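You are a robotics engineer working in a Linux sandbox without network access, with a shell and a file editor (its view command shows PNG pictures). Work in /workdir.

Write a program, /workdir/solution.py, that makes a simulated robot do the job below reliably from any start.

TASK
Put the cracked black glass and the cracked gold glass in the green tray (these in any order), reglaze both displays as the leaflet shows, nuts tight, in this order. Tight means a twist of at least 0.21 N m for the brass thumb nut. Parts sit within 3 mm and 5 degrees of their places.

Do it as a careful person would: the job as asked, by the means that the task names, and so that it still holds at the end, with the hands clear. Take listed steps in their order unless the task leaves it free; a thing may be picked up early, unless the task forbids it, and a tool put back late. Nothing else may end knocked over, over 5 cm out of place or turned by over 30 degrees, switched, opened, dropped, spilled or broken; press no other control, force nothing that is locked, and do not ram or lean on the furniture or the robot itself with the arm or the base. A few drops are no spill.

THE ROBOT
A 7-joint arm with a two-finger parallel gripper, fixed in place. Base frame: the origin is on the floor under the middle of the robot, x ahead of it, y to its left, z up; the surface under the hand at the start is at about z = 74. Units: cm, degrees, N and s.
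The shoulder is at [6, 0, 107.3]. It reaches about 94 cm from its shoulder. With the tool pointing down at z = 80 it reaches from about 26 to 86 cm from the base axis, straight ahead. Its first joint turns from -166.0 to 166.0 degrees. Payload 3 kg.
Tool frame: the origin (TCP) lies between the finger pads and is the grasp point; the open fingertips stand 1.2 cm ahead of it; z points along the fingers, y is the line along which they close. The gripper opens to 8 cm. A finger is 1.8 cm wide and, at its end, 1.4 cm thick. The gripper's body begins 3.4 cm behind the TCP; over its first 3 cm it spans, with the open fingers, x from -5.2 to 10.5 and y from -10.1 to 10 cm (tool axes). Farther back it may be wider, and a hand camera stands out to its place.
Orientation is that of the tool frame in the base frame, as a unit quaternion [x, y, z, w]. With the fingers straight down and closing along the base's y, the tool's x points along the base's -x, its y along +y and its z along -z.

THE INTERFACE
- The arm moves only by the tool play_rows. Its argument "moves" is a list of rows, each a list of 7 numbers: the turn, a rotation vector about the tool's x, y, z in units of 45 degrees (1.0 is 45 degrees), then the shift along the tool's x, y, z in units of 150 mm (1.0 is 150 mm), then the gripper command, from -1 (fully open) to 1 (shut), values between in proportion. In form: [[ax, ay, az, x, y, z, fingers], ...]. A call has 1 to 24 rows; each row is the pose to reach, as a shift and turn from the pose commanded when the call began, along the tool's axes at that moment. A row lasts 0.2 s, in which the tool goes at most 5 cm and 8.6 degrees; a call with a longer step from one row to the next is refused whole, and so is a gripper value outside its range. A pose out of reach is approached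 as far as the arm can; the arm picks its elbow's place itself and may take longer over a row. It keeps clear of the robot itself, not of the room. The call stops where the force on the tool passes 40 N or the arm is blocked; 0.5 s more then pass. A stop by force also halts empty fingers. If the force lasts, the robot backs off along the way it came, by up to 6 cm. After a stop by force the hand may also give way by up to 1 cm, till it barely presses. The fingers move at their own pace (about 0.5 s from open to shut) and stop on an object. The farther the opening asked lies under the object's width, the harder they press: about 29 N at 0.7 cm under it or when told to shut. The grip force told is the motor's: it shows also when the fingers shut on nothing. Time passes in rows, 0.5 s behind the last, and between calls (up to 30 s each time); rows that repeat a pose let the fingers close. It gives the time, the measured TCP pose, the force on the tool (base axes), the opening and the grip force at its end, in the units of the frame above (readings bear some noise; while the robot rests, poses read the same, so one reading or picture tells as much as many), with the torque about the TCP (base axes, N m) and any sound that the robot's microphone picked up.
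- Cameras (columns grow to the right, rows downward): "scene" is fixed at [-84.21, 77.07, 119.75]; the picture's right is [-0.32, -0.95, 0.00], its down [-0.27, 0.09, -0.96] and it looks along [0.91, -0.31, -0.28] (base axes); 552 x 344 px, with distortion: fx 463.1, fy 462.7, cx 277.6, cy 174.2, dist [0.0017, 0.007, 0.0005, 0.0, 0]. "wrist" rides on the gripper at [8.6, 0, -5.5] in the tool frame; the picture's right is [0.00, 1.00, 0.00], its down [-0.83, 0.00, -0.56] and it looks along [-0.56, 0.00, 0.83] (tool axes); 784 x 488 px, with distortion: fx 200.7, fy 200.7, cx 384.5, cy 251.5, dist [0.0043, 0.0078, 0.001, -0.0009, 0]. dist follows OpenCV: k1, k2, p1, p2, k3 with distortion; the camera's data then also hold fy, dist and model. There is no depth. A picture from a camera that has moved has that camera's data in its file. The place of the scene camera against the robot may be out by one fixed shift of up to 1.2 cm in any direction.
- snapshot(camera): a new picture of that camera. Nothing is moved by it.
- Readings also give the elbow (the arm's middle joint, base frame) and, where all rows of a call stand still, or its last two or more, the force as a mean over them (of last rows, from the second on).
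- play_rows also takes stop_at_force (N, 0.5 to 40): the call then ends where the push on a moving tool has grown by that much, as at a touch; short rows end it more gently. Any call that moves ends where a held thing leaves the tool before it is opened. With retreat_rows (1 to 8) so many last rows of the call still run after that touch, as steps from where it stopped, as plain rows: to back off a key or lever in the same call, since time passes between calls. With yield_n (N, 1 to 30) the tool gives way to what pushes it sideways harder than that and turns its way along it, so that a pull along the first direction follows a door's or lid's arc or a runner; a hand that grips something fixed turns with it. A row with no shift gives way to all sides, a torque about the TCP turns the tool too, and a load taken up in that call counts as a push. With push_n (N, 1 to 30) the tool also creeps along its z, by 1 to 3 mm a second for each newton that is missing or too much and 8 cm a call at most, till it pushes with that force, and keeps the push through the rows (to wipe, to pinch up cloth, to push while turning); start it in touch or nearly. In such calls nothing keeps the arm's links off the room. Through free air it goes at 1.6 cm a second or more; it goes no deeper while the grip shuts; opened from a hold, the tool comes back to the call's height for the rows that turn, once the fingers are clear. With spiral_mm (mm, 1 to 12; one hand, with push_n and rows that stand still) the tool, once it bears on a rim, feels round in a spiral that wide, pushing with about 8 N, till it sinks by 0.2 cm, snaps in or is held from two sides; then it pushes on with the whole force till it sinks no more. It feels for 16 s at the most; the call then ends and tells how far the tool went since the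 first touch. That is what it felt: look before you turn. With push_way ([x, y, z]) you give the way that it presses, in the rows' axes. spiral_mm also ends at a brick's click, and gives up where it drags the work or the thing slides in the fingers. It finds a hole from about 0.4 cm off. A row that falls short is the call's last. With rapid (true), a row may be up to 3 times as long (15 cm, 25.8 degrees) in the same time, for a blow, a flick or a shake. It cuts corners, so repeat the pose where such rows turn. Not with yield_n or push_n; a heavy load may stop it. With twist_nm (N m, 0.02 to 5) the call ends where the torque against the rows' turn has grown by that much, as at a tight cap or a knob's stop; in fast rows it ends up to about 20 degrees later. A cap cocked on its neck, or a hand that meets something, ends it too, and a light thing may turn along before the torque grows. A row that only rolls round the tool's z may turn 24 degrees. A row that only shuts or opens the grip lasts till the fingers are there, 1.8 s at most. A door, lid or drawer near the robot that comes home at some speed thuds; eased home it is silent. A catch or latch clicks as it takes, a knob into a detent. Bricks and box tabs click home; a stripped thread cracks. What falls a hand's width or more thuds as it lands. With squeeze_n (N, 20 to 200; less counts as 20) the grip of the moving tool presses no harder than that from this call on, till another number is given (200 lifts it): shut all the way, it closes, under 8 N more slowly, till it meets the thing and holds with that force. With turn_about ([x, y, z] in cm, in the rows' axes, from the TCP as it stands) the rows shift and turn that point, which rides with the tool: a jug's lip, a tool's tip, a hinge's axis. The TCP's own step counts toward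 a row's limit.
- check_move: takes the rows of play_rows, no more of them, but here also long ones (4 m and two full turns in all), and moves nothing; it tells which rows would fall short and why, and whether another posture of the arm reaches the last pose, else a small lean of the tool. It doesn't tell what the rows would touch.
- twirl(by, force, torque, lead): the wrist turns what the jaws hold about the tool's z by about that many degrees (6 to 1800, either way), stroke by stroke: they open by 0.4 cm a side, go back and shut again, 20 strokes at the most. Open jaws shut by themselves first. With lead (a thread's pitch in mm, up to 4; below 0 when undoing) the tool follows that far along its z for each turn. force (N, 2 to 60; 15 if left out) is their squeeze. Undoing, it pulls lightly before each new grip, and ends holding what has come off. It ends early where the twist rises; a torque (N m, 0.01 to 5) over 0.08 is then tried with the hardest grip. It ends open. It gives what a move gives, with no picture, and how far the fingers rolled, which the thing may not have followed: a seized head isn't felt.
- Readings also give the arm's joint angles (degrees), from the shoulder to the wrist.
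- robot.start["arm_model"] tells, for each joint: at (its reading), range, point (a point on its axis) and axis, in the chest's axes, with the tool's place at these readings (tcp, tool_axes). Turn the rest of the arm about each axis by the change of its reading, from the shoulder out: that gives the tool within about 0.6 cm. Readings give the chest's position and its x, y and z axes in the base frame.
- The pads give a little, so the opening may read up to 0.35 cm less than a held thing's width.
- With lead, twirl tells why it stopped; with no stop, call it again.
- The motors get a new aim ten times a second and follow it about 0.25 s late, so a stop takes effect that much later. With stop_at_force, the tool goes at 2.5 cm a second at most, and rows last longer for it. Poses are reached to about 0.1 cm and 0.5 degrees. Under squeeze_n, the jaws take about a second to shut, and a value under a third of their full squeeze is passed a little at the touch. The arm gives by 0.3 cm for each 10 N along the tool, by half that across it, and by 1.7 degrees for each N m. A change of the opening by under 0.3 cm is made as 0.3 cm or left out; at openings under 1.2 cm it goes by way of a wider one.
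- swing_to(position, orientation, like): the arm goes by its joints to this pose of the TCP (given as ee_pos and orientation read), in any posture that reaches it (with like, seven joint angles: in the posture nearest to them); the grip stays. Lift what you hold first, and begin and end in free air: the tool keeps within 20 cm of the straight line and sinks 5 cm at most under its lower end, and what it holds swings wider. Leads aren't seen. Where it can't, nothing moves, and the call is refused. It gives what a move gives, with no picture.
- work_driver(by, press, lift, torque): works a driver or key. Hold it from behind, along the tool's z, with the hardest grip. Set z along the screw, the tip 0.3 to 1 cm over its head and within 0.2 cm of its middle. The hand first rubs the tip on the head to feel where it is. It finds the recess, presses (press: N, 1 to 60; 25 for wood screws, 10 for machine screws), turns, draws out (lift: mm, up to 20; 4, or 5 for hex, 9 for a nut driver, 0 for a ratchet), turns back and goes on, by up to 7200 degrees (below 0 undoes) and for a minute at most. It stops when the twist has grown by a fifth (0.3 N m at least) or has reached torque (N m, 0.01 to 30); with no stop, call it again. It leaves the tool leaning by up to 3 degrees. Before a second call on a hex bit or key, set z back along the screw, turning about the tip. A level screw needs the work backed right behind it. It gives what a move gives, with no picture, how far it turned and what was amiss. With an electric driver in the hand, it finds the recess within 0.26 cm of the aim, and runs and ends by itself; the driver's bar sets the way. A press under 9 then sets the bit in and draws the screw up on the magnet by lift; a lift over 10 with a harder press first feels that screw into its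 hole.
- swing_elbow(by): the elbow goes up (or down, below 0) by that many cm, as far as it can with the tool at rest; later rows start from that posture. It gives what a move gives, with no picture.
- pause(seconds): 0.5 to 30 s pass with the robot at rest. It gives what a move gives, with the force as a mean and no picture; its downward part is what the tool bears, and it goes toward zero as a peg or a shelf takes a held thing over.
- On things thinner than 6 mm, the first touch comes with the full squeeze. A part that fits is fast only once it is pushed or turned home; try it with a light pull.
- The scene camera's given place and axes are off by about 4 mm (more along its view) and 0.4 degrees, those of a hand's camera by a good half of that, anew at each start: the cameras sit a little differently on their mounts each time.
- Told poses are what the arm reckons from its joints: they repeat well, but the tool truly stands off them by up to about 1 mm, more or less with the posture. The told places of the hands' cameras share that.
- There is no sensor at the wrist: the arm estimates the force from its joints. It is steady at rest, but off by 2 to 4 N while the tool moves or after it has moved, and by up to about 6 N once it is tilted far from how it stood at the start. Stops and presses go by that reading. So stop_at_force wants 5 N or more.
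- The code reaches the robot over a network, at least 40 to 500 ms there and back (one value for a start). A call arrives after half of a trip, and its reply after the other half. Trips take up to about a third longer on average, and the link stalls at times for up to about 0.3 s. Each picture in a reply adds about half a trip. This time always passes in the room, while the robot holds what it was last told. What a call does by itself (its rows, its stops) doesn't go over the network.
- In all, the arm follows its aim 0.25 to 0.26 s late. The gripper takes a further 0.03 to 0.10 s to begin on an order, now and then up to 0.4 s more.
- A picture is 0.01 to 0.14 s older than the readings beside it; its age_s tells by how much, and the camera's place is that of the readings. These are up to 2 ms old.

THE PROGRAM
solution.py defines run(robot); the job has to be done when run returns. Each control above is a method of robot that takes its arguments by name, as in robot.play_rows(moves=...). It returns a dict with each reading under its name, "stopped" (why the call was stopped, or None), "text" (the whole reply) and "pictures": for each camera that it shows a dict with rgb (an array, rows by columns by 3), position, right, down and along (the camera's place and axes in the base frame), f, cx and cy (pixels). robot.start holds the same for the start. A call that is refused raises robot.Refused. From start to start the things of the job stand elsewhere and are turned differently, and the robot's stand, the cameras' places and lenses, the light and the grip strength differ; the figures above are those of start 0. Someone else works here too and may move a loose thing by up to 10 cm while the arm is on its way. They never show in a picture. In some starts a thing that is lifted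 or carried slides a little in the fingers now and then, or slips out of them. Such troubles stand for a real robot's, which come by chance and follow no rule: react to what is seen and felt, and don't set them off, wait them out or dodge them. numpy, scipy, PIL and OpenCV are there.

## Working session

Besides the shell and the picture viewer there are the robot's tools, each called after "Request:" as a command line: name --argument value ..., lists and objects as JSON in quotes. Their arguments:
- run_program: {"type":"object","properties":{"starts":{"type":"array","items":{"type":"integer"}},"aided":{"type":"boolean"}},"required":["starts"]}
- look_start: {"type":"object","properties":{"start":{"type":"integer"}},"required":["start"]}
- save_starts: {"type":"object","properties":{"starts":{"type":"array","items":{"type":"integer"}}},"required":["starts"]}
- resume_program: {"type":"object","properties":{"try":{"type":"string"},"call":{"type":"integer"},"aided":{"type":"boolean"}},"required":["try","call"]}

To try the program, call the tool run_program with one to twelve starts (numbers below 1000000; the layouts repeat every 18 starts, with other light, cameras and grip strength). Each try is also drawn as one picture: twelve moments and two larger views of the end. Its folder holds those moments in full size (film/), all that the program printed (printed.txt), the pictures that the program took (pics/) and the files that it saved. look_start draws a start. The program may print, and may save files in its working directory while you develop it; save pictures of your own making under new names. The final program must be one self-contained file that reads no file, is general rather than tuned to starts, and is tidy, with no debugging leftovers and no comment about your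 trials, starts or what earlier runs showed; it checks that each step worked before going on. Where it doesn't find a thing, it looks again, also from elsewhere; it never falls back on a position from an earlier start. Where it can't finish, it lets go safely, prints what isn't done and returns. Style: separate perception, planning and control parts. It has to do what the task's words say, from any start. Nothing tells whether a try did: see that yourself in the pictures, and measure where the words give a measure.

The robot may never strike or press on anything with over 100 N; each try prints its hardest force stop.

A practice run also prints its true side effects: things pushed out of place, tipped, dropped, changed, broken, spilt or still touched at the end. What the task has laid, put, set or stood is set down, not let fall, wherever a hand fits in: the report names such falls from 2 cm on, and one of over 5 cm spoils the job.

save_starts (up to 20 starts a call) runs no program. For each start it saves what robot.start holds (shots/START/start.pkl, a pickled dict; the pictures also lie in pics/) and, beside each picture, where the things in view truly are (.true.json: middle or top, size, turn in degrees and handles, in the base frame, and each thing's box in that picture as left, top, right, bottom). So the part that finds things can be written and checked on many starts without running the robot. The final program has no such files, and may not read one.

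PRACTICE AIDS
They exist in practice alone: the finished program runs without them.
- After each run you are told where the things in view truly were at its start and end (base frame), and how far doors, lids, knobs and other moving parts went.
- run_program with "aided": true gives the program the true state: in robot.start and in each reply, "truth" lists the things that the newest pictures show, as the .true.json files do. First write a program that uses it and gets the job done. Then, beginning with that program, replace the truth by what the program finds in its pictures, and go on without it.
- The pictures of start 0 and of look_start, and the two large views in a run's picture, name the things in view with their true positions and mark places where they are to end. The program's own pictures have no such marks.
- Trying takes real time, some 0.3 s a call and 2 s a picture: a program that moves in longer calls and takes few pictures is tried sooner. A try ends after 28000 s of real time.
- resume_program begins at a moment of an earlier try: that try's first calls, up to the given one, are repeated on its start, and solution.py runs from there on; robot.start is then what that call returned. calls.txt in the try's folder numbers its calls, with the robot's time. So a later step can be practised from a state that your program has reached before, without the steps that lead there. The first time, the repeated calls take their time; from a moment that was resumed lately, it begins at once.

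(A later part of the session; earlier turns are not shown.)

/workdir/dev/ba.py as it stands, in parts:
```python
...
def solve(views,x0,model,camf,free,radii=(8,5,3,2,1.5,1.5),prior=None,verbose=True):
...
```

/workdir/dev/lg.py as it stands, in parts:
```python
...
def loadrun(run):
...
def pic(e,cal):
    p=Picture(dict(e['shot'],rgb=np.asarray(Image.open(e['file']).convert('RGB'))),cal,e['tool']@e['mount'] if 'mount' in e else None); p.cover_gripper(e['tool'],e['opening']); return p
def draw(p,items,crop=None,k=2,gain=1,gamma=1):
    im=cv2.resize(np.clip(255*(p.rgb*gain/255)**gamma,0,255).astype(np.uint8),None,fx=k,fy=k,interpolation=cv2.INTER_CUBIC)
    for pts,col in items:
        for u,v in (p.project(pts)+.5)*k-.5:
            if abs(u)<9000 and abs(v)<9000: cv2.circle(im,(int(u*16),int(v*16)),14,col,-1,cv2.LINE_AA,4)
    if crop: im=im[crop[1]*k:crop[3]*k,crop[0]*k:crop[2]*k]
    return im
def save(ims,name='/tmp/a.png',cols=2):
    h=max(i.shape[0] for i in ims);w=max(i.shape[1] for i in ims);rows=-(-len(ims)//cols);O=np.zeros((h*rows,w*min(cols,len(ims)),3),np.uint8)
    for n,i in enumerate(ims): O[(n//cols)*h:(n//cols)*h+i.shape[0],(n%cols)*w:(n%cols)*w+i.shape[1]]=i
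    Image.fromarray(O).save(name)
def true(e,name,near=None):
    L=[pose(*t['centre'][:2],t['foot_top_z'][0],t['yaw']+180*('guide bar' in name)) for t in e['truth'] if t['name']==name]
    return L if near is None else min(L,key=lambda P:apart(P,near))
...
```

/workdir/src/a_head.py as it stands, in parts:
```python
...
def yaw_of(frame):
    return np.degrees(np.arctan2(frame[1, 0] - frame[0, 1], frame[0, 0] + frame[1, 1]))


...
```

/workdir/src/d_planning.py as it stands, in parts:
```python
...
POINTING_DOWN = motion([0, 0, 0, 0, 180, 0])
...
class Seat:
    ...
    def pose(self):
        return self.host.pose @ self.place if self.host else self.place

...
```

View /workdir/runs/016_start3/film.png

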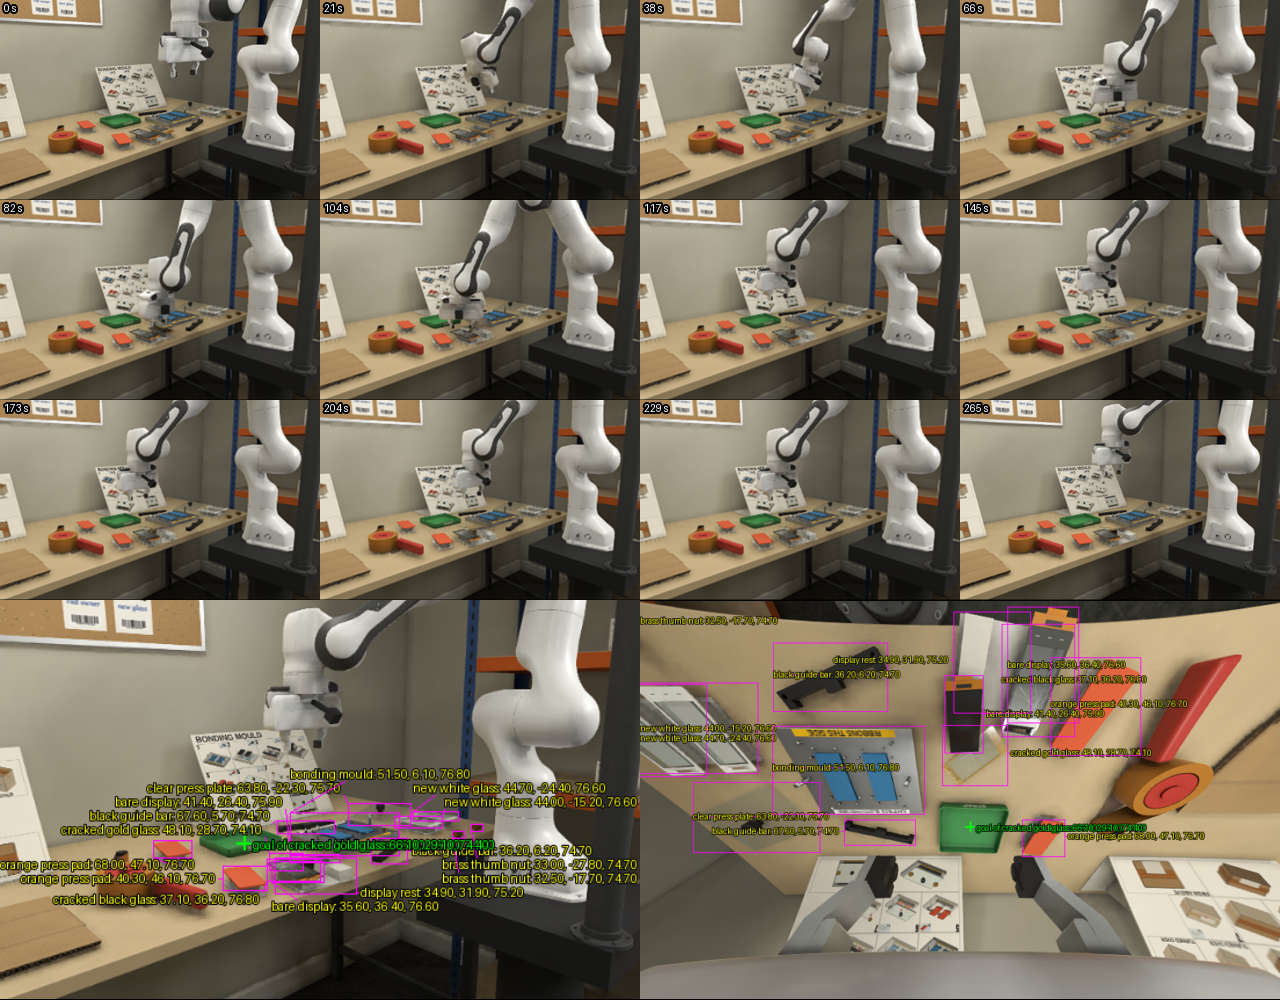

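```bash
cd /workdir && sed -n 30,48p runs/016_start3/calls.txt | cut -c1-250; cat > /tmp/t.py <<'EOF'
exec(open('dev/lg.py').read())
ims=[]
for r,idx in (('016_start3',(15,16,18,19)),('016_start0',(15,18,19,20,22))):
    M,cal,E=loadrun(r)
    for i in idx:
        e=E[i]; print(r,i,e['call'],e['label']); ims.append(draw(pic(e,cal),[],(100,0,700,440),k=1))
save(ims,cols=3)
EOF
python3 /tmp/t.py
```

```text
30 67.7 s play_rows
31 69.2 s play_rows
32 69.3 s snapshot
33 70.9 s play_rows
34 72.6 s play_rows
35 74.3 s play_rows
36 76.0 s play_rows
37 78.3 s play_rows
38 78.5 s snapshot
39 80.1 s play_rows
40 81.6 s play_rows
41 84.3 s play_rows
42 89.6 s play_rows
43 89.8 s snapshot
44 91.6 s play_rows
45 91.8 s snapshot
46 98.0 s play_rows
47 100.3 s play_rows
48 100.5 s snapshot
016_start3 15 38 pick<transfer<scrap_glasses
016_start3 16 43 view<look_for<find_again
016_start3 18 48 refresh<approach<pick
016_start3 19 54 pick<transfer<scrap_glasses
016_start0 15 38 pick<transfer<scrap_glasses
016_start0 18 48 refresh<approach<pick
016_start0 19 54 pick<transfer<scrap_glasses
016_start0 20 58 measure_hold<carry<place
016_start0 22 62 view<look_for<find_again
```

View /tmp/a.png

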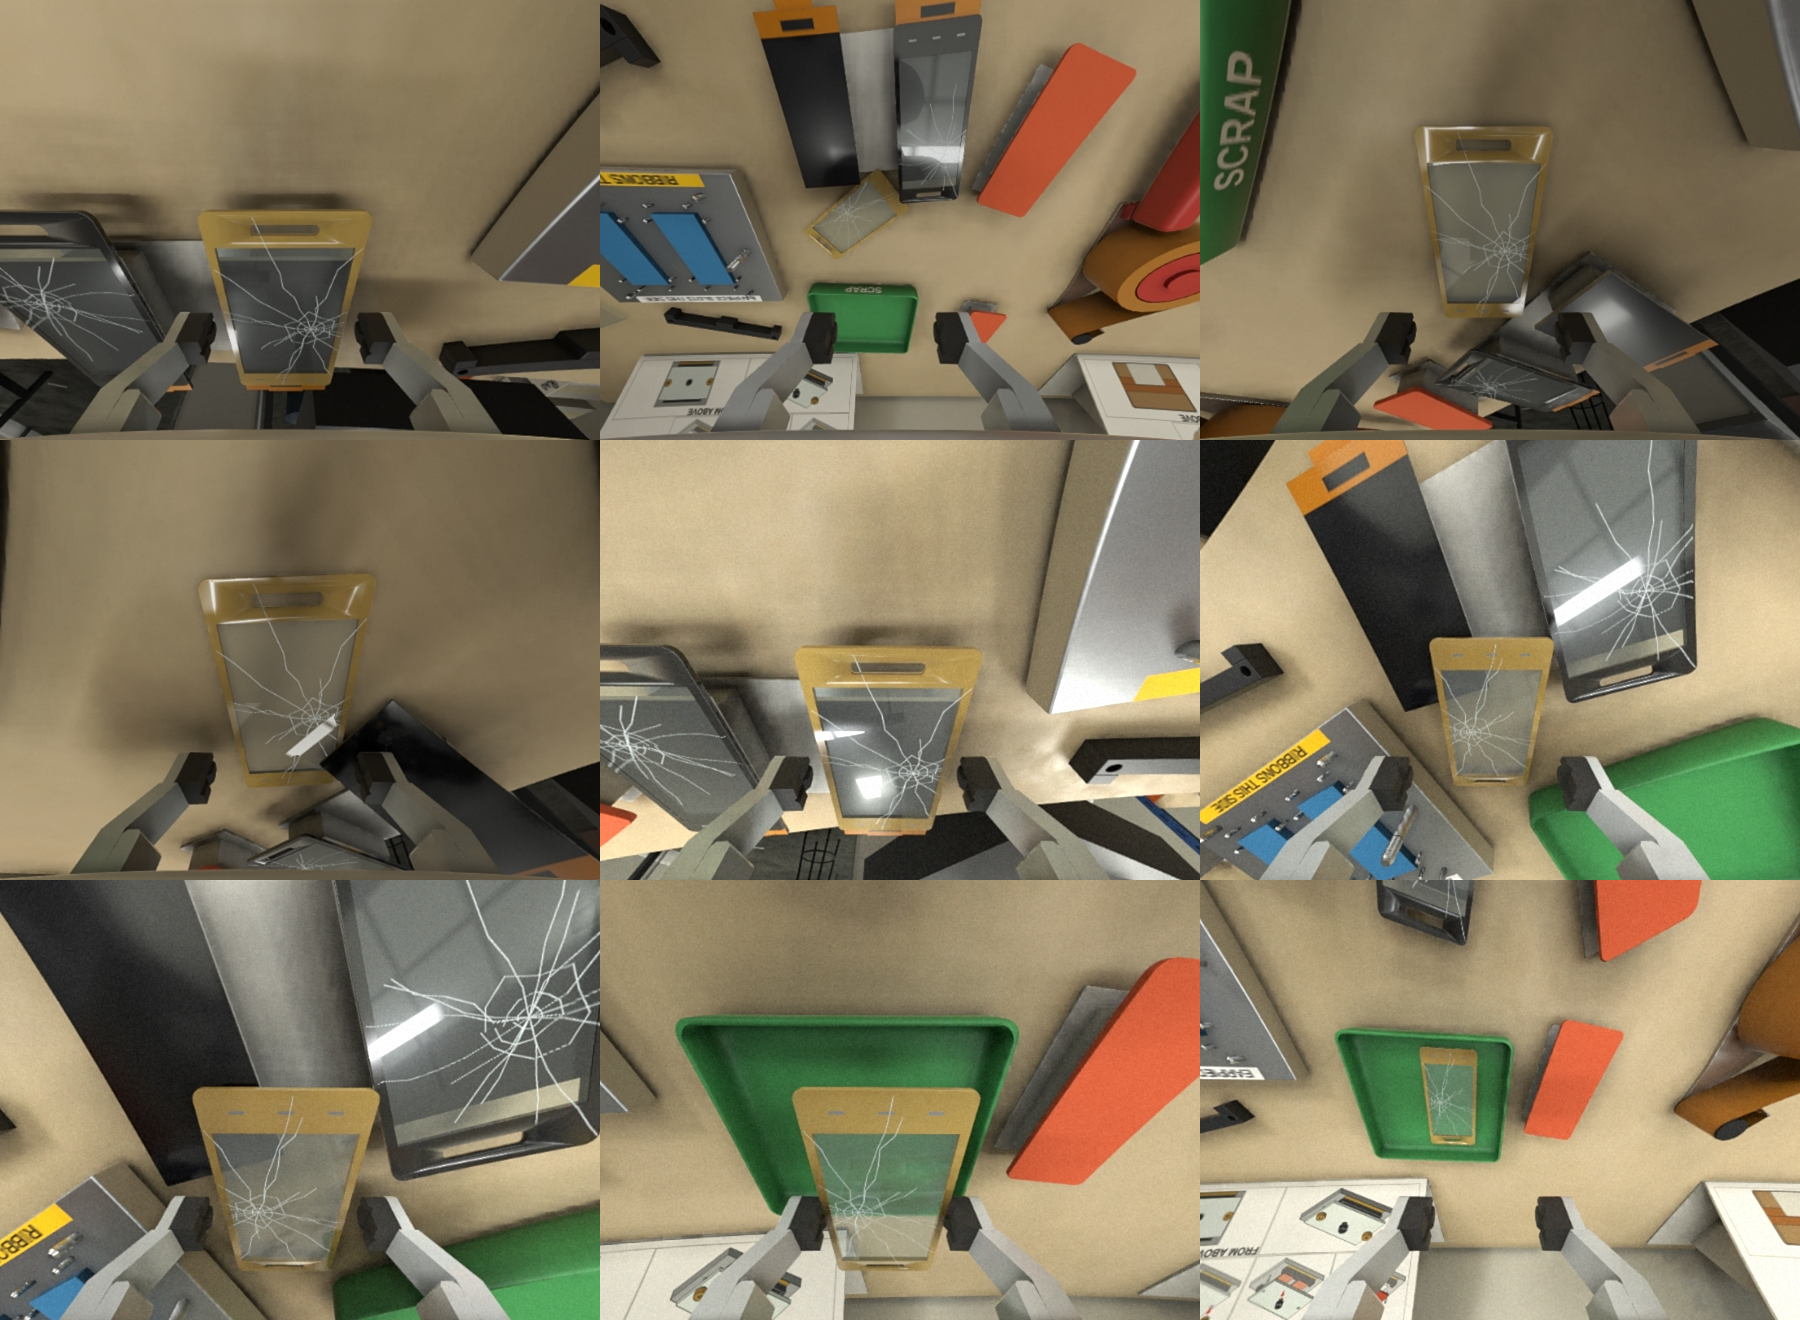

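```bash
cd /workdir && cut -c1-150 runs/016_start1/trace.txt | sed 's/the commanded pose.*//' | awk 'NR<=175' | grep -v "^  grasp h90 .0. 2.. lean 0" | cut -c1-130; wc -l runs/016_start1/trace.txt; tail -1 runs/016_start1/trace.txt
```

```text
start
mould [39.19 47.77 76.02] -44.99 cal [ 0.06  0.01 -0.37  0.09 -0.14  0.26  1.12  0.02  0.27  0.  ]
stock tray glass glass pad pad glass bar bar nut nut plate glass leaflets (-1.00 25.00 -2.00 y-1.5 t0.0,0.0) (-85.00 25.50 -2.00 y
cracked gold glass at (-21.93 -10.04 0.64 y0.0 t-0.0,0.0) t=48.8 #28
  #31 refresh      (-21.93 -10.16 0.71 y0.2 t-0.0,0.0) m0.70 moved 0.15/0.1 err[ 0.09 -0.01]
  #37 pick         (-21.93 -10.26 0.77 y0.1 t0.0,0.1) m0.67 moved 0.11/0.1 err[ 0.02 -0.08]
  #41 measure_hold (-20.58 7.79 4.93 y91.7 t-0.2,-0.4) m0.67 moved 0.11/0.4 err[ 0.04 -0.06]
  #42 refresh      (-20.49 5.84 -1.89 y92.0 t-0.1,0.2) m0.65 moved 0.28/0.1 err[ 0.12 -0.11]
  put_back holding=True
  LOOK_FOR cracked gold glass #47
   found (-21.89 -9.93 0.68 y0.5 t-0.0,-0.0)
  #54 refresh      (-21.90 -10.10 0.74 y0.5 t0.0,-0.0) m0.99 moved 0.18/0.1 err[-0.05 -0.08]
  #60 pick         (-21.91 -10.12 0.77 y0.4 t0.1,0.0) m0.91 moved 0.04/0.1 err[-0.07 -0.09]
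  #64 measure_hold (-20.44 7.45 4.93 y92.1 t-0.3,-0.6) m0.63 moved 0.11/0.8 err[ 0.09 -0.01]
  #65 refresh      (-20.46 5.83 -1.91 y92.0 t-0.1,0.2) m0.66 moved 0.04/0.1 err[ 0.13 -0.14]
  #67 measure_hold (-20.58 7.56 -0.53 y92.1 t0.1,0.8) m0.85 moved 0.03/0.7 err[ 0.07 -0.03]
  #72 measure_hold (-20.57 7.56 -1.08 y92.1 t-0.3,0.7) m0.85 moved 0.01/0.2 err[-0.02 -0.04]
  #75 check        (-20.55 7.57 -1.56 y92.1 t0.2,0.2) m0.82 moved 0.10/0.7 err[ 0.01 -0.04]
cracked black glass at (-31.12 -10.11 0.62 y0.1 t-0.0,-0.1) t=128.8 #75
  #78 refresh      (-31.13 -10.26 0.73 y0.2 t0.0,-0.1) m0.96 moved 0.18/0.1 err[ 0.01 -0.07]
  #84 pick         (-31.13 -10.24 0.75 y0.1 t-0.2,0.3) m0.89 moved 0.03/0.4 err[ 0.03 -0.05]
  #88 measure_hold (-20.36 4.15 4.90 y91.9 t-0.2,0.4) m0.71 moved 0.04/0.1 err[0.02 0.01]
  #89 refresh      (-20.47 5.82 -1.89 y92.0 t-0.1,0.2) m0.60 moved 0.02/0.0 err[ 0.12 -0.14]
  #91 measure_hold (-20.44 4.21 -0.72 y92.4 t-1.2,0.3) m0.57 moved 0.07/1.3 err[0.11 0.  ]
  #96 measure_hold (-20.39 4.19 -0.86 y91.8 t-0.0,0.3) m0.58 moved 0.02/0.3 err[ 0.03 -0.05]
  #99 check        (-20.22 4.25 -1.50 y92.1 t-0.8,-1.7) m0.70 moved 0.18/2.1 err[ 0.19 -0.13]
  LOOK_FOR bare display #99
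   found (-21.91 -11.70 0.44 y0.0 t-0.1,0.0)
  LOOK_FOR bare display #103
   found (-31.13 -11.75 0.49 y0.1 t-0.1,0.0)
bare display at (-21.91 -11.70 0.44 y0.0 t-0.1,0.0) t=177.7 #107
  #110 refresh      (-21.92 -11.75 0.48 y0.1 t-0.1,0.0) m0.69 moved 0.06/0.1 err[ 0.08 -0.04]
  #116 pick         (-21.94 -11.77 0.55 y0.1 t-0.4,-0.8) m0.67 moved 0.08/0.8 err[ 0.04 -0.04]
  #120 measure_hold (4.17 -0.03 4.77 y-0.2 t4.3,-0.4) m0.76 moved 0.15/4.3 err[0.01 0.  ]
  #122 measure_hold (4.24 0.01 1.06 y-0.1 t0.0,0.2) m0.97 moved 0.00/0.1 err[-0.01 -0.02]
  #127 measure_hold (4.15 -0.00 0.66 y-0.1 t-0.3,0.2) m0.95 moved 0.01/0.3 err[ 0.02 -0.06]
  #130 check        (4.13 -0.02 0.60 y-0.1 t-0.2,0.1) m0.89 moved 0.04/0.1 err[-0.01  0.04]
bare display at (-31.13 -11.75 0.49 y0.1 t-0.1,0.0) t=210.8 #130
  #133 refresh      (-31.13 -11.78 0.49 y0.1 t-0.1,-0.0) m0.70 moved 0.03/0.1 err[0.04 0.05]
  #138 pick         (-31.12 -11.78 0.56 y0.1 t-0.2,-0.1) m0.82 moved 0.07/0.2 err[0.04 0.04]
  #142 measure_hold (-4.25 -0.03 4.66 y-0.3 t3.1,0.0) m0.76 moved 0.10/3.3 err[ 0.06 -0.04]
  #144 measure_hold (-4.21 0.05 1.07 y0.3 t0.2,0.1) m0.84 moved 0.00/0.1 err[ 0.05 -0.01]
  #149 measure_hold (-4.14 0.02 0.67 y0.0 t-0.2,0.7) m0.82 moved 0.01/0.2 err[0.07 0.02]
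  #152 check        (-4.16 0.03 0.60 y0.0 t-0.3,0.4) m0.79 moved 0.03/0.3 err[0.07 0.04]
black guide bar at (-1.89 -17.22 -2.08 y-2.3 t0.0,-0.0) t=242.0 #152
  #155 refresh      (-1.89 -17.38 -2.02 y-2.2 t-0.0,-0.0) m0.86 moved 0.17/0.1 err[-0.04  0.02]
  grasp h180 [ 0. -0.] lean 0 open 3.8
  #161 pick         (-1.90 -17.36 -1.97 y-2.3 t-0.4,-0.1) m0.81 moved 0.05/0.4 err[-0.03  0.04]
  #165 measure_hold (0.02 -6.37 4.91 y-0.1 t-0.6,-0.3) m0.74 moved 0.10/1.0 err[-0.   -0.04]
  #167 measure_hold (-0.14 -6.40 1.47 y0.4 t0.1,0.2) m0.70 moved 0.05/0.4 err[-0.04  0.04]
  #172 measure_hold (-0.02 -6.34 0.06 y0.1 t0.4,-0.0) m0.50 moved 0.02/0.2 err[-0.01  0.  ]
  #175 check        (0.03 -6.35 -0.04 y0.1 t0.0,0.1) m0.71 moved 0.07/0.4 err[ 0.02 -0.04]
black guide bar at (2.24 16.52 -2.07 y-17.6 t-0.0,-0.0) t=277.4 #175
  #178 refresh      (2.21 16.42 -2.04 y-17.5 t-0.0,0.0) m0.78 moved 0.11/0.0 err[-0.05 -0.07]
  grasp h180 [ 0. -0.] lean 0 open 3.8
  #184 pick         (2.21 16.45 -2.00 y-17.4 t0.3,0.0) m0.74 moved 0.04/0.3 err[-0.02 -0.06]
  #189 measure_hold (-0.10 6.42 5.03 y-179.7 t0.3,-0.5) m0.75 moved 0.10/0.4 err[-0.04 -0.02]
  #191 measure_hold (0.01 6.43 1.49 y179.8 t0.0,0.1) m0.72 moved 0.01/0.1 err[-0.06  0.02]
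  #196 measure_hold (-0.05 6.41 -0.00 y179.8 t-0.7,-0.3) m0.69 moved 0.02/0.6 err[-0.02  0.04]
  #199 check        (-0.01 6.44 0.06 y179.9 t-0.6,1.0) m0.62 moved 0.07/1.4 err[-0.07 -0.07]
new white glass at (18.61 -6.66 0.41 y-1.4 t-0.0,0.0) t=316.7 #199
  #202 refresh      (18.62 -6.70 0.49 y-1.4 t0.0,0.0) m1.00 moved 0.09/0.1 err[ 0.02 -0.03]
  grasp h90 [-0. -2.] lean 0 open 7.2
  #208 pick         (18.63 -6.72 0.51 y-1.3 t-0.1,0.1) m0.99 moved 0.04/0.2 err[ 0.   -0.05]
  #212 measure_hold (4.28 0.10 4.80 y0.5 t-2.1,0.4) m0.88 moved 0.12/2.4 err[-0.02 -0.08]
  #214 measure_hold (4.28 0.01 1.82 y-0.1 t-0.1,-0.3) m1.00 moved 0.01/0.0 err[ 0.02 -0.04]
  #218 STOP lower<place<transfer: stopped in row 5: the force on the tool changed by as much as was asked; 
  #219 measure_hold (4.24 0.11 1.17 y-0.1 t2.8,-0.0) m0.84 moved 0.10/2.5 err[ 0.06 -0.05]
  #222 measure_hold (4.17 0.02 1.90 y0.5 t0.2,-0.4) m1.00 moved 0.03/0.1 err[-0.05 -0.06]
  #227 measure_hold (4.16 0.13 1.18 y0.3 t2.9,0.0) m0.85 moved 0.10/2.5 err[ 0.02 -0.08]
  #230 measure_hold (4.23 -0.05 1.85 y0.2 t-0.2,0.1) m0.97 moved 0.03/0.2 err[-0.06 -0.05]
  #235 measure_hold (4.24 0.28 1.17 y0.1 t2.7,0.2) m0.87 moved 0.14/2.1 err[ 0.08 -0.03]
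  #238 measure_hold (4.16 0.03 1.84 y0.1 t0.1,-0.2) m0.98 moved 0.10/0.2 err[ 0.05 -0.05]
  #243 measure_hold (4.13 0.26 1.18 y0.1 t2.5,-0.3) m0.82 moved 0.13/2.1 err[0.09 0.03]
  #246 measure_hold (4.27 0.04 1.84 y-0.1 t0.7,0.7) m0.98 moved 0.10/0.6 err[ 0.03 -0.01]
  #250 STOP lower<place<transfer: stopped in row 6: the force on the tool changed by as much as was asked; 
  #251 measure_hold (4.19 0.27 1.18 y-0.0 t2.7,0.3) m0.99 moved 0.09/2.2 err[0.04 0.  ]
  #254 measure_hold (4.25 -0.04 1.80 y0.1 t0.1,0.2) m1.00 moved 0.04/0.1 err[-0.04 -0.06]
  #259 measure_hold (4.22 -0.10 0.86 y0.1 t-0.2,0.3) m0.74 moved 0.01/0.1 err[-0.   -0.08]
  #262 check        (4.24 0.03 0.81 y-0.1 t-0.7,0.2) m0.87 moved 0.14/0.5 err[ 0.1 -0. ]
new white glass at (27.82 -6.91 0.40 y-1.4 t-0.0,0.1) t=398.7 #262
  #265 refresh      (27.79 -6.98 0.49 y-1.4 t-0.0,0.1) m1.00 moved 0.12/0.0 err[-0.1  -0.01]
  #271 pick         (27.82 -6.98 0.53 y-1.3 t-0.1,0.1) m0.93 moved 0.05/0.2 err[-0.08 -0.03]
  #275 measure_hold (-4.14 0.10 4.92 y0.2 t0.1,0.0) m0.92 moved 0.06/0.2 err[ 0.03 -0.03]
  #277 measure_hold (-4.13 0.04 1.77 y0.3 t0.2,0.1) m0.97 moved 0.00/0.1 err[-0.01 -0.08]
  #281 STOP lower<place<transfer: stopped in row 5: the force on the tool changed by as much as was asked; 
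  #282 measure_hold (-4.16 0.11 1.31 y0.3 t3.0,0.2) m0.99 moved 0.06/2.4 err[ 0.02 -0.11]
  #285 measure_hold (-4.21 -0.04 1.83 y0.3 t0.2,0.3) m0.98 moved 0.01/0.1 err[-0.02 -0.08]
  #290 measure_hold (-4.21 0.05 0.89 y0.3 t-0.0,0.2) m0.98 moved 0.01/0.1 err[-0.06 -0.11]
  #293 check        (-4.22 0.05 0.85 y0.4 t0.1,0.0) m0.98 moved 0.07/0.2 err[-0.06 -0.01]
orange press pad at (-39.63 11.35 0.41 y9.5 t-0.1,-0.0) t=441.0 #293
  #297 refresh      (-39.64 11.23 0.43 y9.6 t-0.1,-0.0) m1.00 moved 0.12/0.2 err[-0.01  0.04]
  grasp h-90 [ 0.   -2.37] lean 18 open 7.0
  #303 pick         (-39.66 11.23 0.47 y9.6 t-0.2,-0.2) m1.00 moved 0.05/0.2 err[-0.02  0.05]
  #308 measure_hold (4.28 0.18 4.88 y-179.7 t-4.4,0.3) m1.00 moved 0.21/4.7 err[ 0.03 -0.03]
  #310 measure_hold (4.21 0.12 1.81 y180.0 t-0.7,-0.1) m1.00 moved 0.02/0.3 err[ 0.05 -0.02]
  #315 measure_hold (4.17 0.09 1.21 y-179.6 t-0.2,-0.1) m1.00 moved 0.00/0.1 err[-0.   -0.02]
  #318 check        (4.18 0.06 1.02 y-179.4 t-0.9,-0.2) m1.00 moved 0.04/0.7 err[-0.01 -0.04]
orange press pad at (-41.63 -12.88 0.43 y174.3 t0.0,0.0) t=482.4 #318
  #321 refresh      (-41.65 -12.98 0.47 y174.2 t-0.0,0.0) m1.00 moved 0.11/0.1 err[-0.04 -0.06]
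  grasp h-90 [ 0. -2.] lean 0 open 7.0
  #327 pick         (-41.64 -12.99 0.47 y174.2 t0.1,-0.2) m1.00 moved 0.02/0.2 err[-0.04 -0.08]
  #331 measure_hold (-4.27 0.03 4.94 y-179.8 t0.3,-0.4) m1.00 moved 0.02/0.4 err[-0.01 -0.09]
  #333 measure_hold (-4.19 0.05 1.75 y-179.8 t-0.1,0.1) m1.00 moved 0.01/0.2 err[-0.04 -0.03]
  #337 measure_hold (-4.18 0.07 1.16 y-179.9 t-0.1,0.1) m1.00 moved 0.02/0.0 err[-0.02 -0.02]
  #340 check        (-4.17 0.07 1.03 y-179.8 t-0.3,-0.3) m1.00 moved 0.05/0.4 err[-0.01 -0.03]
clear press plate at (28.01 11.70 -2.18 y20.0 t0.0,0.1) t=515.6 #340
  #343 refresh      (28.01 11.48 -1.98 y19.8 t0.1,-0.1) m0.76 moved 0.30/0.3 err[ 0.02 -0.01]
  grasp h0 [-0.  0.] lean 0 open 4.2
  #349 pick         (28.16 11.55 -2.00 y20.0 t0.2,0.2) m0.52 moved 0.16/0.4 err[ 0.16 -0.07]
  #354 measure_hold (-0.11 0.21 4.82 y179.5 t-0.5,0.3) m0.48 moved 0.09/0.4 err[-0.04 -0.  ]
  #356 measure_hold (-0.08 -0.03 3.98 y-179.7 t-0.2,-0.1) m0.52 moved 0.06/0.0 err[-0.1   0.11]
  #360 STOP lower<place<transfer: stopped in row 9: the force on the tool changed by as much as was asked; 
  #361 measure_hold (-0.24 -0.08 2.17 y179.9 t1.2,0.3) m0.60 moved 0.28/0.9 err[-0.34  0.19]
  #364 measure_hold (0.30 0.02 4.14 y-179.7 t-0.7,-0.6) m0.56 moved 0.31/0.7 err[-0.09  0.08]
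  #368 measure_hold (-0.02 0.03 3.98 y179.8 t0.1,-0.0) m0.53 moved 0.02/0.1 err[-0.11  0.01]
  #373 measure_hold (0.49 -0.06 1.81 y179.8 t-1.2,0.3) m0.66 moved 0.61/1.4 err[ 0.29 -0.31]
  #376 measure_hold (-0.72 -0.20 3.74 y-179.4 t-2.0,0.1) m0.64 moved 0.76/1.7 err[-0.36 -0.06]
  #380 measure_hold (0.09 0.17 3.93 y-179.7 t2.5,-0.0) m0.52 moved 0.24/2.5 err[-0.23  0.03]
  #384 measure_hold (0.02 0.03 3.97 y179.8 t0.5,0.2) m0.55 moved 0.04/0.4 err[-0.08  0.08]
  #389 measure_hold (0.45 -0.05 1.82 y179.9 t-1.0,0.3) m0.61 moved 0.66/0.7 err[ 0.27 -0.38]
  #392 measure_hold (-0.51 0.16 3.71 y-180.0 t0.9,0.2) m0.62 moved 0.61/0.9 err[-0.07  0.05]
  #396 measure_hold (0.17 0.01 4.01 y-180.0 t0.1,0.4) m0.59 moved 0.00/0.0 err[-0.08  0.06]
  #400 STOP lower<place<transfer: stopped in row 9: the force on the tool changed by as much as was asked; 
  #401 measure_hold (-0.19 0.04 1.93 y-180.0 t0.2,0.3) m0.52 moved 0.44/0.2 err[-0.22  0.23]
  #404 measure_hold (0.21 -0.08 4.43 y179.5 t-0.2,-0.2) m0.58 moved 0.45/0.2 err[-0.02  0.07]
  #408 measure_hold (0.01 -0.02 4.03 y-180.0 t0.2,0.1) m0.62 moved 0.01/0.0 err[-0.02  0.05]
  #412 STOP lower<place<transfer: stopped in row 9: the force on the tool changed by as much as was asked; 
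  #413 measure_hold (-0.26 -0.15 2.17 y-179.9 t0.7,0.2) m0.57 moved 0.30/0.5 err[-0.3   0.16]
  #416 measure_hold (0.20 0.15 4.14 y179.5 t-0.1,-0.2) m0.58 moved 0.29/0.4 err[-0.07  0.03]
  #420 measure_hold (0.03 0.05 4.03 y180.0 t-0.1,-0.2) m0.60 moved 0.00/0.0 err[-0.06  0.09]
  #424 STOP lower<place<transfer: stopped in row 10: the force on the tool changed by as much as was asked; 
  #425 measure_hold (-0.19 0.03 1.91 y-179.9 t0.1,0.4) m0.50 moved 0.44/0.5 err[-0.23  0.13]
  #428 measure_hold (0.16 -0.05 4.41 y179.9 t-0.1,-0.5) m0.68 moved 0.45/0.3 err[-0.04  0.02]
  #432 measure_hold (-0.09 -0.07 4.01 y180.0 t0.0,0.2) m0.64 moved 0.02/0.1 err[-0.13  0.08]
  #436 STOP lower<place<transfer: stopped in row 9: the force on the tool changed by as much as was asked; 
  #437 measure_hold (-0.24 -0.20 2.18 y179.9 t0.4,0.2) m0.68 moved 0.27/0.1 err[-0.32  0.1 ]
  #440 measure_hold (0.31 0.18 4.08 y179.9 t-0.3,-0.1) m0.66 moved 0.28/0.1 err[-0.07  0.08]
  #444 measure_hold (0.04 0.11 4.00 y179.9 t0.2,0.1) m0.67 moved 0.01/0.1 err[-0.11  0.02]
  #448 STOP lower<place<transfer: stopped in row 4: the force on the tool changed by as much as was asked; 
  #449 measure_hold (0.08 0.08 3.71 y180.0 t0.4,0.1) m0.70 moved 0.00/0.0 err[-0.1   0.07]
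  #452 measure_hold (-0.12 -0.01 4.01 y180.0 t-0.2,-0.3) m0.55 moved 0.04/0.2 err[-0.1   0.05]
  #456 STOP lower<place<transfer: stopped in row 6: the force on the tool changed by as much as was asked; 
  #457 measure_hold (-0.53 -0.04 3.13 y-179.7 t-1.5,3.5) m0.47 moved 0.35/3.7 err[-0.52  0.22]
  #460 measure_hold (0.48 -0.00 3.99 y179.8 t0.5,0.3) m0.59 moved 0.40/0.5 err[-0.27  0.03]
  #464 measure_hold (0.01 -0.03 4.04 y179.9 t0.6,-0.0) m0.51 moved 0.06/0.6 err[-0.22  0.05]
  #468 STOP lower<place<transfer: stopped in row 4: the force on the tool changed by as much as was asked; 
  #469 measure_hold (0.07 -0.08 3.68 y-179.7 t-0.3,0.2) m0.50 moved 0.06/0.5 err[-0.22  0.07]
  put_back holding=True
  LOOK_FOR clear press plate #476
   found (28.02 11.48 -2.06 y19.5 t-0.1,-0.1)
  #483 refresh      (28.03 11.37 -2.00 y19.3 t-0.0,-0.0) m0.75 moved 0.13/0.2 err[-0.06 -0.  ]
  grasp h0 [-0.  0.] lean 0 open 4.2
  #489 pick         (28.14 11.41 -1.99 y19.5 t0.1,0.1) m0.43 moved 0.12/0.3 err[ 0.05 -0.05]
  #494 measure_hold (0.13 0.02 5.01 y176.9 t-1.6,-3.3) m0.50 moved 0.28/4.7 err[ 0.09 -0.11]
  #496 measure_hold (-0.20 0.01 3.86 y-177.4 t1.7,0.8) m0.65 moved 0.30/3.3 err[ 0.05 -0.08]
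  #500 measure_hold (0.02 -0.02 3.96 y179.9 t0.4,-0.3) m0.68 moved 0.01/0.1 err[-0.01 -0.06]
  #505 measure_hold (0.46 -0.13 1.88 y179.9 t-1.9,0.3) m0.61 moved 0.58/1.7 err[ 0.22 -0.44]
  #508 measure_hold (-0.42 0.20 3.72 y179.8 t1.6,0.1) m0.62 moved 0.57/1.5 err[ 0.03 -0.09]
  #512 measure_hold (0.00 -0.00 3.99 y179.7 t0.2,0.0) m0.65 moved 0.01/0.2 err[-0.01 -0.03]
  #517 measure_hold (0.46 -0.08 1.85 y179.9 t-1.0,0.3) m0.60 moved 0.60/1.2 err[ 0.35 -0.4 ]
  #520 measure_hold (-0.56 -0.02 3.73 y-179.9 t0.3,0.0) m0.61 moved 0.56/0.3 err[-0.03 -0.04]
  #524 measure_hold (-0.04 -0.04 4.00 y-179.9 t0.6,0.2) m0.68 moved 0.04/0.6 err[ 0.03 -0.13]
  #528 STOP lower<place<transfer: stopped in row 9: the force on the tool changed by as much as was asked; 
  #529 measure_hold (-0.07 0.02 2.34 y-179.8 t-0.2,0.2) m0.59 moved 0.02/0.1 err[ 0.05 -0.06]
  #532 measure_hold (0.03 0.01 3.98 y-179.9 t0.8,-0.1) m0.68 moved 0.04/0.3 err[ 0.01 -0.04]
  #537 measure_hold (0.45 -0.11 1.86 y179.9 t-1.3,0.2) m0.58 moved 0.57/1.4 err[ 0.23 -0.42]
  #540 measure_hold (-0.08 0.07 3.19 y179.5 t1.3,0.0) m0.67 moved 0.95/1.4 err[-0.02 -0.02]
  #544 measure_hold (0.10 -0.08 4.01 y179.8 t-0.9,1.7) m0.64 moved 0.14/2.0 err[-0.   -0.15]
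316 runs/016_start1/trace.txt
real 2251s cpu 70s pictures 240
```

```bash
cd /workdir && awk 'NR>175' runs/016_start1/trace.txt | sed 's/the commanded pose.*//' | grep -v "measure_hold.*y-\?1[78]" | cut -c1-150 | head -90; cat > /tmp/t.py <<'EOF'
exec(open('dev/lg.py').read())
M,cal,E=loadrun('016_start1')
print(E[60]['truth'][0])
e0=[e for e in E if e['call']==199][0]
MT=true(e0,'bonding mould')[0]; MT=pose(*MT[:2,3],76,yaw_of(MT)); print(MT[:3,3],yaw_of(MT),M[:3,3],yaw_of(M))
r=lambda A,P:(lambda R:f'({R[0,3]:.2f} {R[1,3]:.2f} {R[2,3]:.2f} y{yaw_of(R):.1f})')(np.linalg.solve(A,P))
for e in E:
    if 170<=e['call']<=293 and e['fits']:
        n,g,P,m=e['fits'][-1]
        print(e['call'],e['label'][:10],'est',r(M,P),'true',r(MT,true(e,n,P)),'tool',r(M,e['tool']@POINTING_DOWN),*( [r(MT,b) for b in true(e,'black guide bar')] if e['call'] in (199,262,293) else []))
EOF
python3 /tmp/t.py
```

```text
  #560 STOP lower<place<transfer: stopped in row 9: the force on the tool changed by as much as was asked; 
  #584 STOP lower<place<transfer: stopped in row 4: the force on the tool changed by as much as was asked; 
  #604 STOP lower<place<transfer: stopped in row 4: the force on the tool changed by as much as was asked; 
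  put_back holding=True
  #607 STOP travel<put_back<transfer: stopped in row 18: the held thing left the tool; 
  LOOK_FOR clear press plate #612
   found (19.29 6.30 -0.57 y81.9 t-0.3,7.3)
  #619 refresh      (19.30 6.61 -0.69 y81.4 t1.4,10.3) m0.09 moved 0.33/3.4 err[-2.19 -1.6 ]
  grasp NONE
  put_back holding=False
  LOOK_FOR clear press plate #619
   found (19.78 9.46 -2.02 y82.6 t0.0,0.1)
  #626 refresh      (19.76 9.31 -1.97 y82.5 t-0.0,0.1) m0.55 moved 0.16/0.1 err[ 0.04 -0.01]
  grasp h-60 [-0.  0.] lean 0 open 4.2
  #632 pick         (19.75 9.29 -1.86 y82.5 t0.3,0.9) m0.68 moved 0.12/0.8 err[ 0.03 -0.02]
  #642 STOP lower<place<transfer: stopped in row 9: the force on the tool changed by as much as was asked; 
  #654 check        (0.02 0.04 1.47 y-179.7 t-0.0,-0.0) m0.69 moved 0.03/0.1 err[ 0.03 -0.02]
brass thumb nut at (37.35 -11.93 -2.04 y5.6 t0.0,0.0) t=1006.0 #654
  #658 refresh      (37.46 -12.00 -2.05 y4.7 t0.0,0.0) m0.94 moved 0.13/0.9 err[-0.  -0.1]
  grasp h-30 [-0.  0.] lean 0 open 4.3
  #664 pick         (37.40 -12.00 -1.99 y3.7 t-0.1,-0.0) m0.81 moved 0.09/1.1 err[-0.05 -0.05]
  #669 measure_hold (9.64 0.10 6.04 y149.1 t-0.2,-0.7) m1.00 moved 0.22/1.2 err[0.07 0.23]
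  #671 measure_hold (9.80 0.03 3.98 y149.6 t-0.2,-0.2) m1.00 moved 0.06/0.6 err[0.04 0.27]
  #675 STOP lower<place<transfer: stopped in row 3: the force on the tool changed by as much as was asked; 
  #676 measure_hold (9.81 0.06 3.52 y149.2 t-0.0,-0.6) m1.00 moved 0.02/1.1 err[0.07 0.28]
  #679 measure_hold (9.85 -0.04 4.03 y149.0 t0.0,-0.2) m0.95 moved 0.01/0.6 err[0.12 0.28]
  #683 STOP lower<place<transfer: stopped in row 4: the force on the tool changed by as much as was asked; 
  #684 measure_hold (9.73 0.08 3.52 y149.0 t-0.2,-0.5) m0.97 moved 0.00/1.0 err[0.02 0.24]
  #687 measure_hold (9.74 0.07 4.04 y149.8 t-0.6,-0.1) m1.00 moved 0.02/0.7 err[0.12 0.24]
  #691 STOP lower<place<transfer: stopped in row 4: the force on the tool changed by as much as was asked; 
  #692 measure_hold (9.74 0.07 3.52 y149.2 t0.2,0.2) m1.00 moved 0.01/0.6 err[0.02 0.23]
  #695 measure_hold (9.81 -0.01 4.02 y149.0 t0.4,-0.3) m1.00 moved 0.01/0.7 err[0.12 0.33]
  #699 STOP lower<place<transfer: stopped in row 5: the force on the tool changed by as much as was asked; 
  #700 measure_hold (9.84 0.12 3.51 y149.7 t-0.2,0.0) m1.00 moved 0.00/0.3 err[0.03 0.3 ]
  #703 measure_hold (9.74 -0.03 4.03 y149.4 t-0.2,-0.0) m1.00 moved 0.01/0.3 err[0.06 0.27]
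  #707 STOP lower<place<transfer: stopped in row 4: the force on the tool changed by as much as was asked; 
  #708 measure_hold (9.76 0.05 3.52 y149.8 t-0.6,-0.4) m1.00 moved 0.02/0.4 err[0.02 0.31]
  #711 measure_hold (9.86 0.06 3.97 y149.5 t0.4,0.1) m1.00 moved 0.01/0.5 err[0.1  0.25]
  #715 STOP lower<place<transfer: stopped in row 3: the force on the tool passed its limit at 40 N (the readings are from after the stop); the c F=[-1
  #716 measure_hold (9.86 0.04 3.54 y149.8 t-0.5,0.1) m1.00 moved 0.02/0.4 err[0.09 0.23]
  #719 measure_hold (9.73 -0.08 4.06 y149.5 t-0.1,-0.1) m0.97 moved 0.02/0.3 err[0.01 0.23]
  #723 STOP lower<place<transfer: stopped in row 4: the force on the tool changed by as much as was asked; 
  #724 measure_hold (9.72 -0.02 3.55 y150.0 t0.4,0.1) m0.97 moved 0.01/0.3 err[0.05 0.19]
  #727 measure_hold (9.90 0.04 4.00 y149.9 t-0.1,-0.2) m1.00 moved 0.01/0.1 err[0.02 0.2 ]
  #731 STOP lower<place<transfer: stopped in row 4: the force on the tool changed by as much as was asked; 
  #732 measure_hold (9.92 0.05 3.54 y149.8 t-0.1,-0.2) m1.00 moved 0.00/0.1 err[0.04 0.3 ]
  #735 measure_hold (9.73 0.03 4.02 y149.7 t-0.1,0.2) m1.00 moved 0.01/0.1 err[0.09 0.21]
  #740 measure_hold (9.73 0.18 3.02 y150.1 t-0.4,-1.9) m1.00 moved 0.02/1.8 err[-0.    0.22]
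  #741 twirl 600 rolled 600.0 strokes 5 z80.45 q7 26.0 t1155.4 
  #744 check        (9.94 0.09 2.75 y151.4 t-0.2,-0.8) m1.00 moved 0.42/1.7 err[0.08 0.01]
brass thumb nut at (35.09 -18.48 -2.04 y5.1 t-0.0,-0.0) t=1159.0 #744
  #747 refresh      (35.14 -18.52 -2.04 y4.0 t0.0,0.0) m0.97 moved 0.07/1.1 err[-0.06 -0.07]
  grasp h-30 [-0.  0.] lean 0 open 4.3
  #753 pick         (35.27 -18.58 -2.10 y3.8 t-0.4,-0.4) m0.89 moved 0.16/0.6 err[-0.01 -0.21]
  #758 measure_hold (-9.90 0.01 6.22 y149.8 t-0.4,0.1) m0.84 moved 0.27/0.6 err[0.09 0.18]
  #760 measure_hold (-9.91 0.03 3.98 y149.4 t0.4,-0.9) m0.91 moved 0.08/1.2 err[0.09 0.3 ]
  #764 STOP lower<place<transfer: stopped in row 4: the force on the tool changed by as much as was asked; 
  #765 measure_hold (-9.75 0.04 3.52 y149.4 t0.3,-0.8) m0.85 moved 0.02/1.1 err[0.12 0.3 ]
  #768 measure_hold (-9.82 0.04 3.99 y149.2 t0.1,-0.3) m0.91 moved 0.02/0.7 err[0.07 0.24]
  #772 STOP lower<place<transfer: stopped in row 5: the force on the tool changed by as much as was asked; 
  #773 measure_hold (-9.87 0.07 3.51 y149.4 t-0.0,-0.7) m0.91 moved 0.01/0.8 err[0.05 0.31]
  #776 measure_hold (-9.84 0.06 4.00 y149.8 t-0.8,0.5) m0.91 moved 0.02/0.8 err[0.07 0.27]
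  #780 STOP lower<place<transfer: stopped in row 4: the force on the tool changed by as much as was asked; 
  #781 measure_hold (-9.87 0.07 3.52 y150.2 t-0.3,-0.8) m0.88 moved 0.01/0.5 err[0.06 0.3 ]
  #784 measure_hold (-9.74 -0.04 3.99 y150.2 t-0.0,-0.2) m0.91 moved 0.01/0.2 err[0.07 0.33]
  #788 STOP lower<place<transfer: stopped in row 5: the force on the tool changed by as much as was asked; 
  #789 measure_hold (-9.75 0.07 3.49 y149.6 t0.5,-0.3) m0.96 moved 0.01/0.9 err[0.04 0.32]
  #792 measure_hold (-9.83 0.01 4.00 y150.3 t-0.5,0.1) m0.91 moved 0.01/0.5 err[0.14 0.33]
  #796 STOP lower<place<transfer: stopped in row 5: the force on the tool changed by as much as was asked; 
  #797 measure_hold (-9.87 -0.04 3.48 y149.3 t0.3,-0.4) m0.91 moved 0.02/0.5 err[0.08 0.32]
  #800 measure_hold (-9.81 0.11 3.99 y150.0 t-0.5,-0.2) m0.96 moved 0.01/0.4 err[0.12 0.28]
  #802 STOP lower<place<transfer: stopped in row 5: the force on the tool changed by as much as was asked; 
  #803 measure_hold (-9.76 0.07 3.51 y149.8 t0.6,-0.1) m0.91 moved 0.02/0.5 err[0.04 0.32]
  #806 measure_hold (-9.93 -0.02 4.07 y150.3 t-0.2,0.0) m0.91 moved 0.03/0.6 err[0.05 0.28]
  #810 STOP lower<place<transfer: stopped in row 5: the force on the tool changed by as much as was asked; 
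  #811 measure_hold (-9.87 -0.02 3.48 y149.9 t0.4,-0.2) m0.91 moved 0.01/0.5 err[0.09 0.34]
  #814 measure_hold (-9.67 0.04 3.99 y150.0 t-0.5,-0.0) m0.91 moved 0.01/0.4 err[0.07 0.34]
  #818 STOP lower<place<transfer: stopped in row 4: the force on the tool changed by as much as was asked; 
  #819 measure_hold (-9.79 0.03 3.48 y149.2 t-0.5,-0.1) m0.96 moved 0.01/0.3 err[0.08 0.32]
  #822 measure_hold (-9.84 0.08 3.94 y150.1 t0.0,0.4) m0.91 moved 0.03/0.4 err[0.09 0.29]
  #827 measure_hold (-9.86 0.17 3.05 y150.2 t0.4,-1.2) m0.91 moved 0.02/1.1 err[0.03 0.27]
  #828 twirl 600 rolled 600.0 strokes 5 z80.41 q7 45.1 t1304.3 
  #831 check        (-9.63 -0.04 2.76 y151.1 t0.4,-0.3) m1.00 moved 0.46/1.3 err[ 0.05 -0.04]
  #838 gap 0.58 (9.82 0.02 2.83 y13.6 t-0.1,0.1)
  #839 twirl 900 rolled 900.0 strokes 6 z80.29 q7 118.7 t1370.7 
  #846 gap 0.38 (9.80 -0.01 2.63 y0.8 t0.1,0.0)
  #847 twirl 807 rolled 807.0 strokes 5 z80.07 q7 47.3 t1430.3 
  #852 gap 0.38 (9.80 -0.01 2.63 y0.8 t0.1,0.0)
  #853 twirl 807 rolled 807.0 strokes 6 z80.2 q7 118.9 t1495.3 
  #858 gap 0.05 (9.79 -0.01 2.30 y10.7 t0.0,-0.0)
{'name': 'cracked black glass', 'centre': [27.7, 65.2, 74.7], 'size': [5.8, 12.2, 0.2], 'yaw': 47.0, 'tilt': 3, 'foot_top_z': [74.4, 74.9]}
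[39.2 47.8 76. ] -45.00000000000001 [39.19 47.77 76.02] -44.99118832959197
172 measure_ho est (-0.02 -6.34 0.06 y0.1) true (-0.00 -6.36 0.10 y-0.0) tool (-0.00 -6.38 2.09 y-179.9)
175 check<tran est (0.03 -6.35 -0.04 y0.1) true (-0.00 -6.36 0.00 y-0.0) tool (-0.01 -6.38 6.05 y-179.9)
178 refresh<ap est (2.21 16.42 -2.04 y-17.5) true (2.19 16.48 -2.00 y-17.0) tool (2.17 16.50 3.50 y162.3)
184 pick<trans est (2.21 16.45 -2.00 y-17.4) true (2.19 16.48 -2.00 y-17.0) tool (2.22 16.40 0.04 y162.9)
189 measure_ho est (-0.10 6.42 5.03 y-179.7) true (-0.07 6.43 4.90 y180.0) tool (-0.07 6.47 7.02 y0.4)
191 measure_ho est (0.01 6.43 1.49 y179.8) true (0.07 6.43 1.40 y180.0) tool (0.01 6.47 3.49 y-0.0)
196 measure_ho est (-0.05 6.41 -0.00 y179.8) true (-0.00 6.36 0.00 y180.0) tool (-0.03 6.43 2.02 y-0.0)
199 check<tran est (-0.01 6.44 0.06 y179.9) true (-0.00 6.51 0.00 y180.0) tool (0.04 6.42 5.97 y0.3) (-0.00 6.51 0.00 y180.0) (-0.00 -6.36 0.00 y-0.0)
202 refresh<ap est (18.62 -6.70 0.49 y-1.4) true (18.60 -6.72 0.50 y-1.0) tool (18.61 -8.65 4.85 y88.8)
208 pick<trans est (18.63 -6.72 0.51 y-1.3) true (18.60 -6.72 0.50 y-1.0) tool (18.62 -8.72 1.47 y89.0)
212 measure_ho est (4.28 0.10 4.80 y0.5) true (4.24 0.14 4.60 y1.0) tool (4.28 -1.89 5.87 y90.5)
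214 measure_ho est (4.28 0.01 1.82 y-0.1) true (4.24 -0.00 1.80 y0.0) tool (4.26 -2.00 2.81 y89.9)
219 measure_ho est (4.24 0.11 1.17 y-0.1) true (4.17 0.07 0.80 y0.0) tool (4.22 -1.94 2.04 y89.9)
222 measure_ho est (4.17 0.02 1.90 y0.5) true (4.17 0.07 1.80 y0.0) tool (4.17 -1.96 2.86 y90.5)
227 measure_ho est (4.16 0.13 1.18 y0.3) true (4.10 0.14 0.80 y0.0) tool (4.16 -1.88 2.03 y90.3)
230 measure_ho est (4.23 -0.05 1.85 y0.2) true (4.24 -0.00 1.80 y0.0) tool (4.22 -1.99 2.80 y90.3)
235 measure_ho est (4.24 0.28 1.17 y0.1) true (4.17 0.21 0.80 y0.0) tool (4.23 -1.78 2.00 y90.2)
238 measure_ho est (4.16 0.03 1.84 y0.1) true (4.10 -0.00 1.80 y0.0) tool (4.15 -1.89 2.76 y90.2)
243 measure_ho est (4.13 0.26 1.18 y0.1) true (4.10 0.14 0.80 y0.0) tool (4.13 -1.76 2.00 y90.2)
246 measure_ho est (4.27 0.04 1.84 y-0.1) true (4.24 -0.00 1.70 y0.0) tool (4.26 -1.85 2.71 y90.0)
251 measure_ho est (4.19 0.27 1.18 y-0.0) true (4.17 0.21 0.80 y0.0) tool (4.17 -1.68 1.98 y90.0)
254 measure_ho est (4.25 -0.04 1.80 y0.1) true (4.24 -0.00 1.70 y0.0) tool (4.23 -1.90 2.68 y90.0)
259 measure_ho est (4.22 -0.10 0.86 y0.1) true (4.17 -0.07 0.80 y0.0) tool (4.21 -1.97 1.75 y90.1)
262 check<tran est (4.24 0.03 0.81 y-0.1) true (4.17 -0.07 0.80 y0.0) tool (4.21 -1.98 5.60 y89.9) (-0.07 6.43 0.00 y180.0) (-0.00 -6.51 0.00 y-0.0)
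265 refresh<ap est (27.79 -6.98 0.49 y-1.4) true (27.86 -6.93 0.50 y-1.0) tool (27.83 -4.90 4.79 y88.4)
271 pick<trans est (27.82 -6.98 0.53 y-1.3) true (27.86 -6.93 0.50 y-1.0) tool (27.86 -5.00 1.45 y88.9)
275 measure_ho est (-4.14 0.10 4.92 y0.2) true (-4.17 0.07 4.90 y0.0) tool (-4.16 2.07 5.84 y90.5)
277 measure_ho est (-4.13 0.04 1.77 y0.3) true (-4.17 0.07 1.70 y0.0) tool (-4.15 2.01 2.69 y90.5)
282 measure_ho est (-4.16 0.11 1.31 y0.3) true (-4.24 0.14 1.00 y0.0) tool (-4.19 2.07 2.30 y90.5)
285 measure_ho est (-4.21 -0.04 1.83 y0.3) true (-4.24 -0.00 1.80 y0.0) tool (-4.23 1.97 2.72 y90.5)
290 measure_ho est (-4.21 0.05 0.89 y0.3) true (-4.24 0.14 0.80 y0.0) tool (-4.24 2.06 1.77 y90.5)
293 check<tran est (-4.22 0.05 0.85 y0.4) true (-4.17 0.07 0.80 y0.0) tool (-4.22 2.02 5.61 y90.5) (-0.07 6.43 0.00 y180.0) (-0.00 -6.51 0.00 y-0.0)
```

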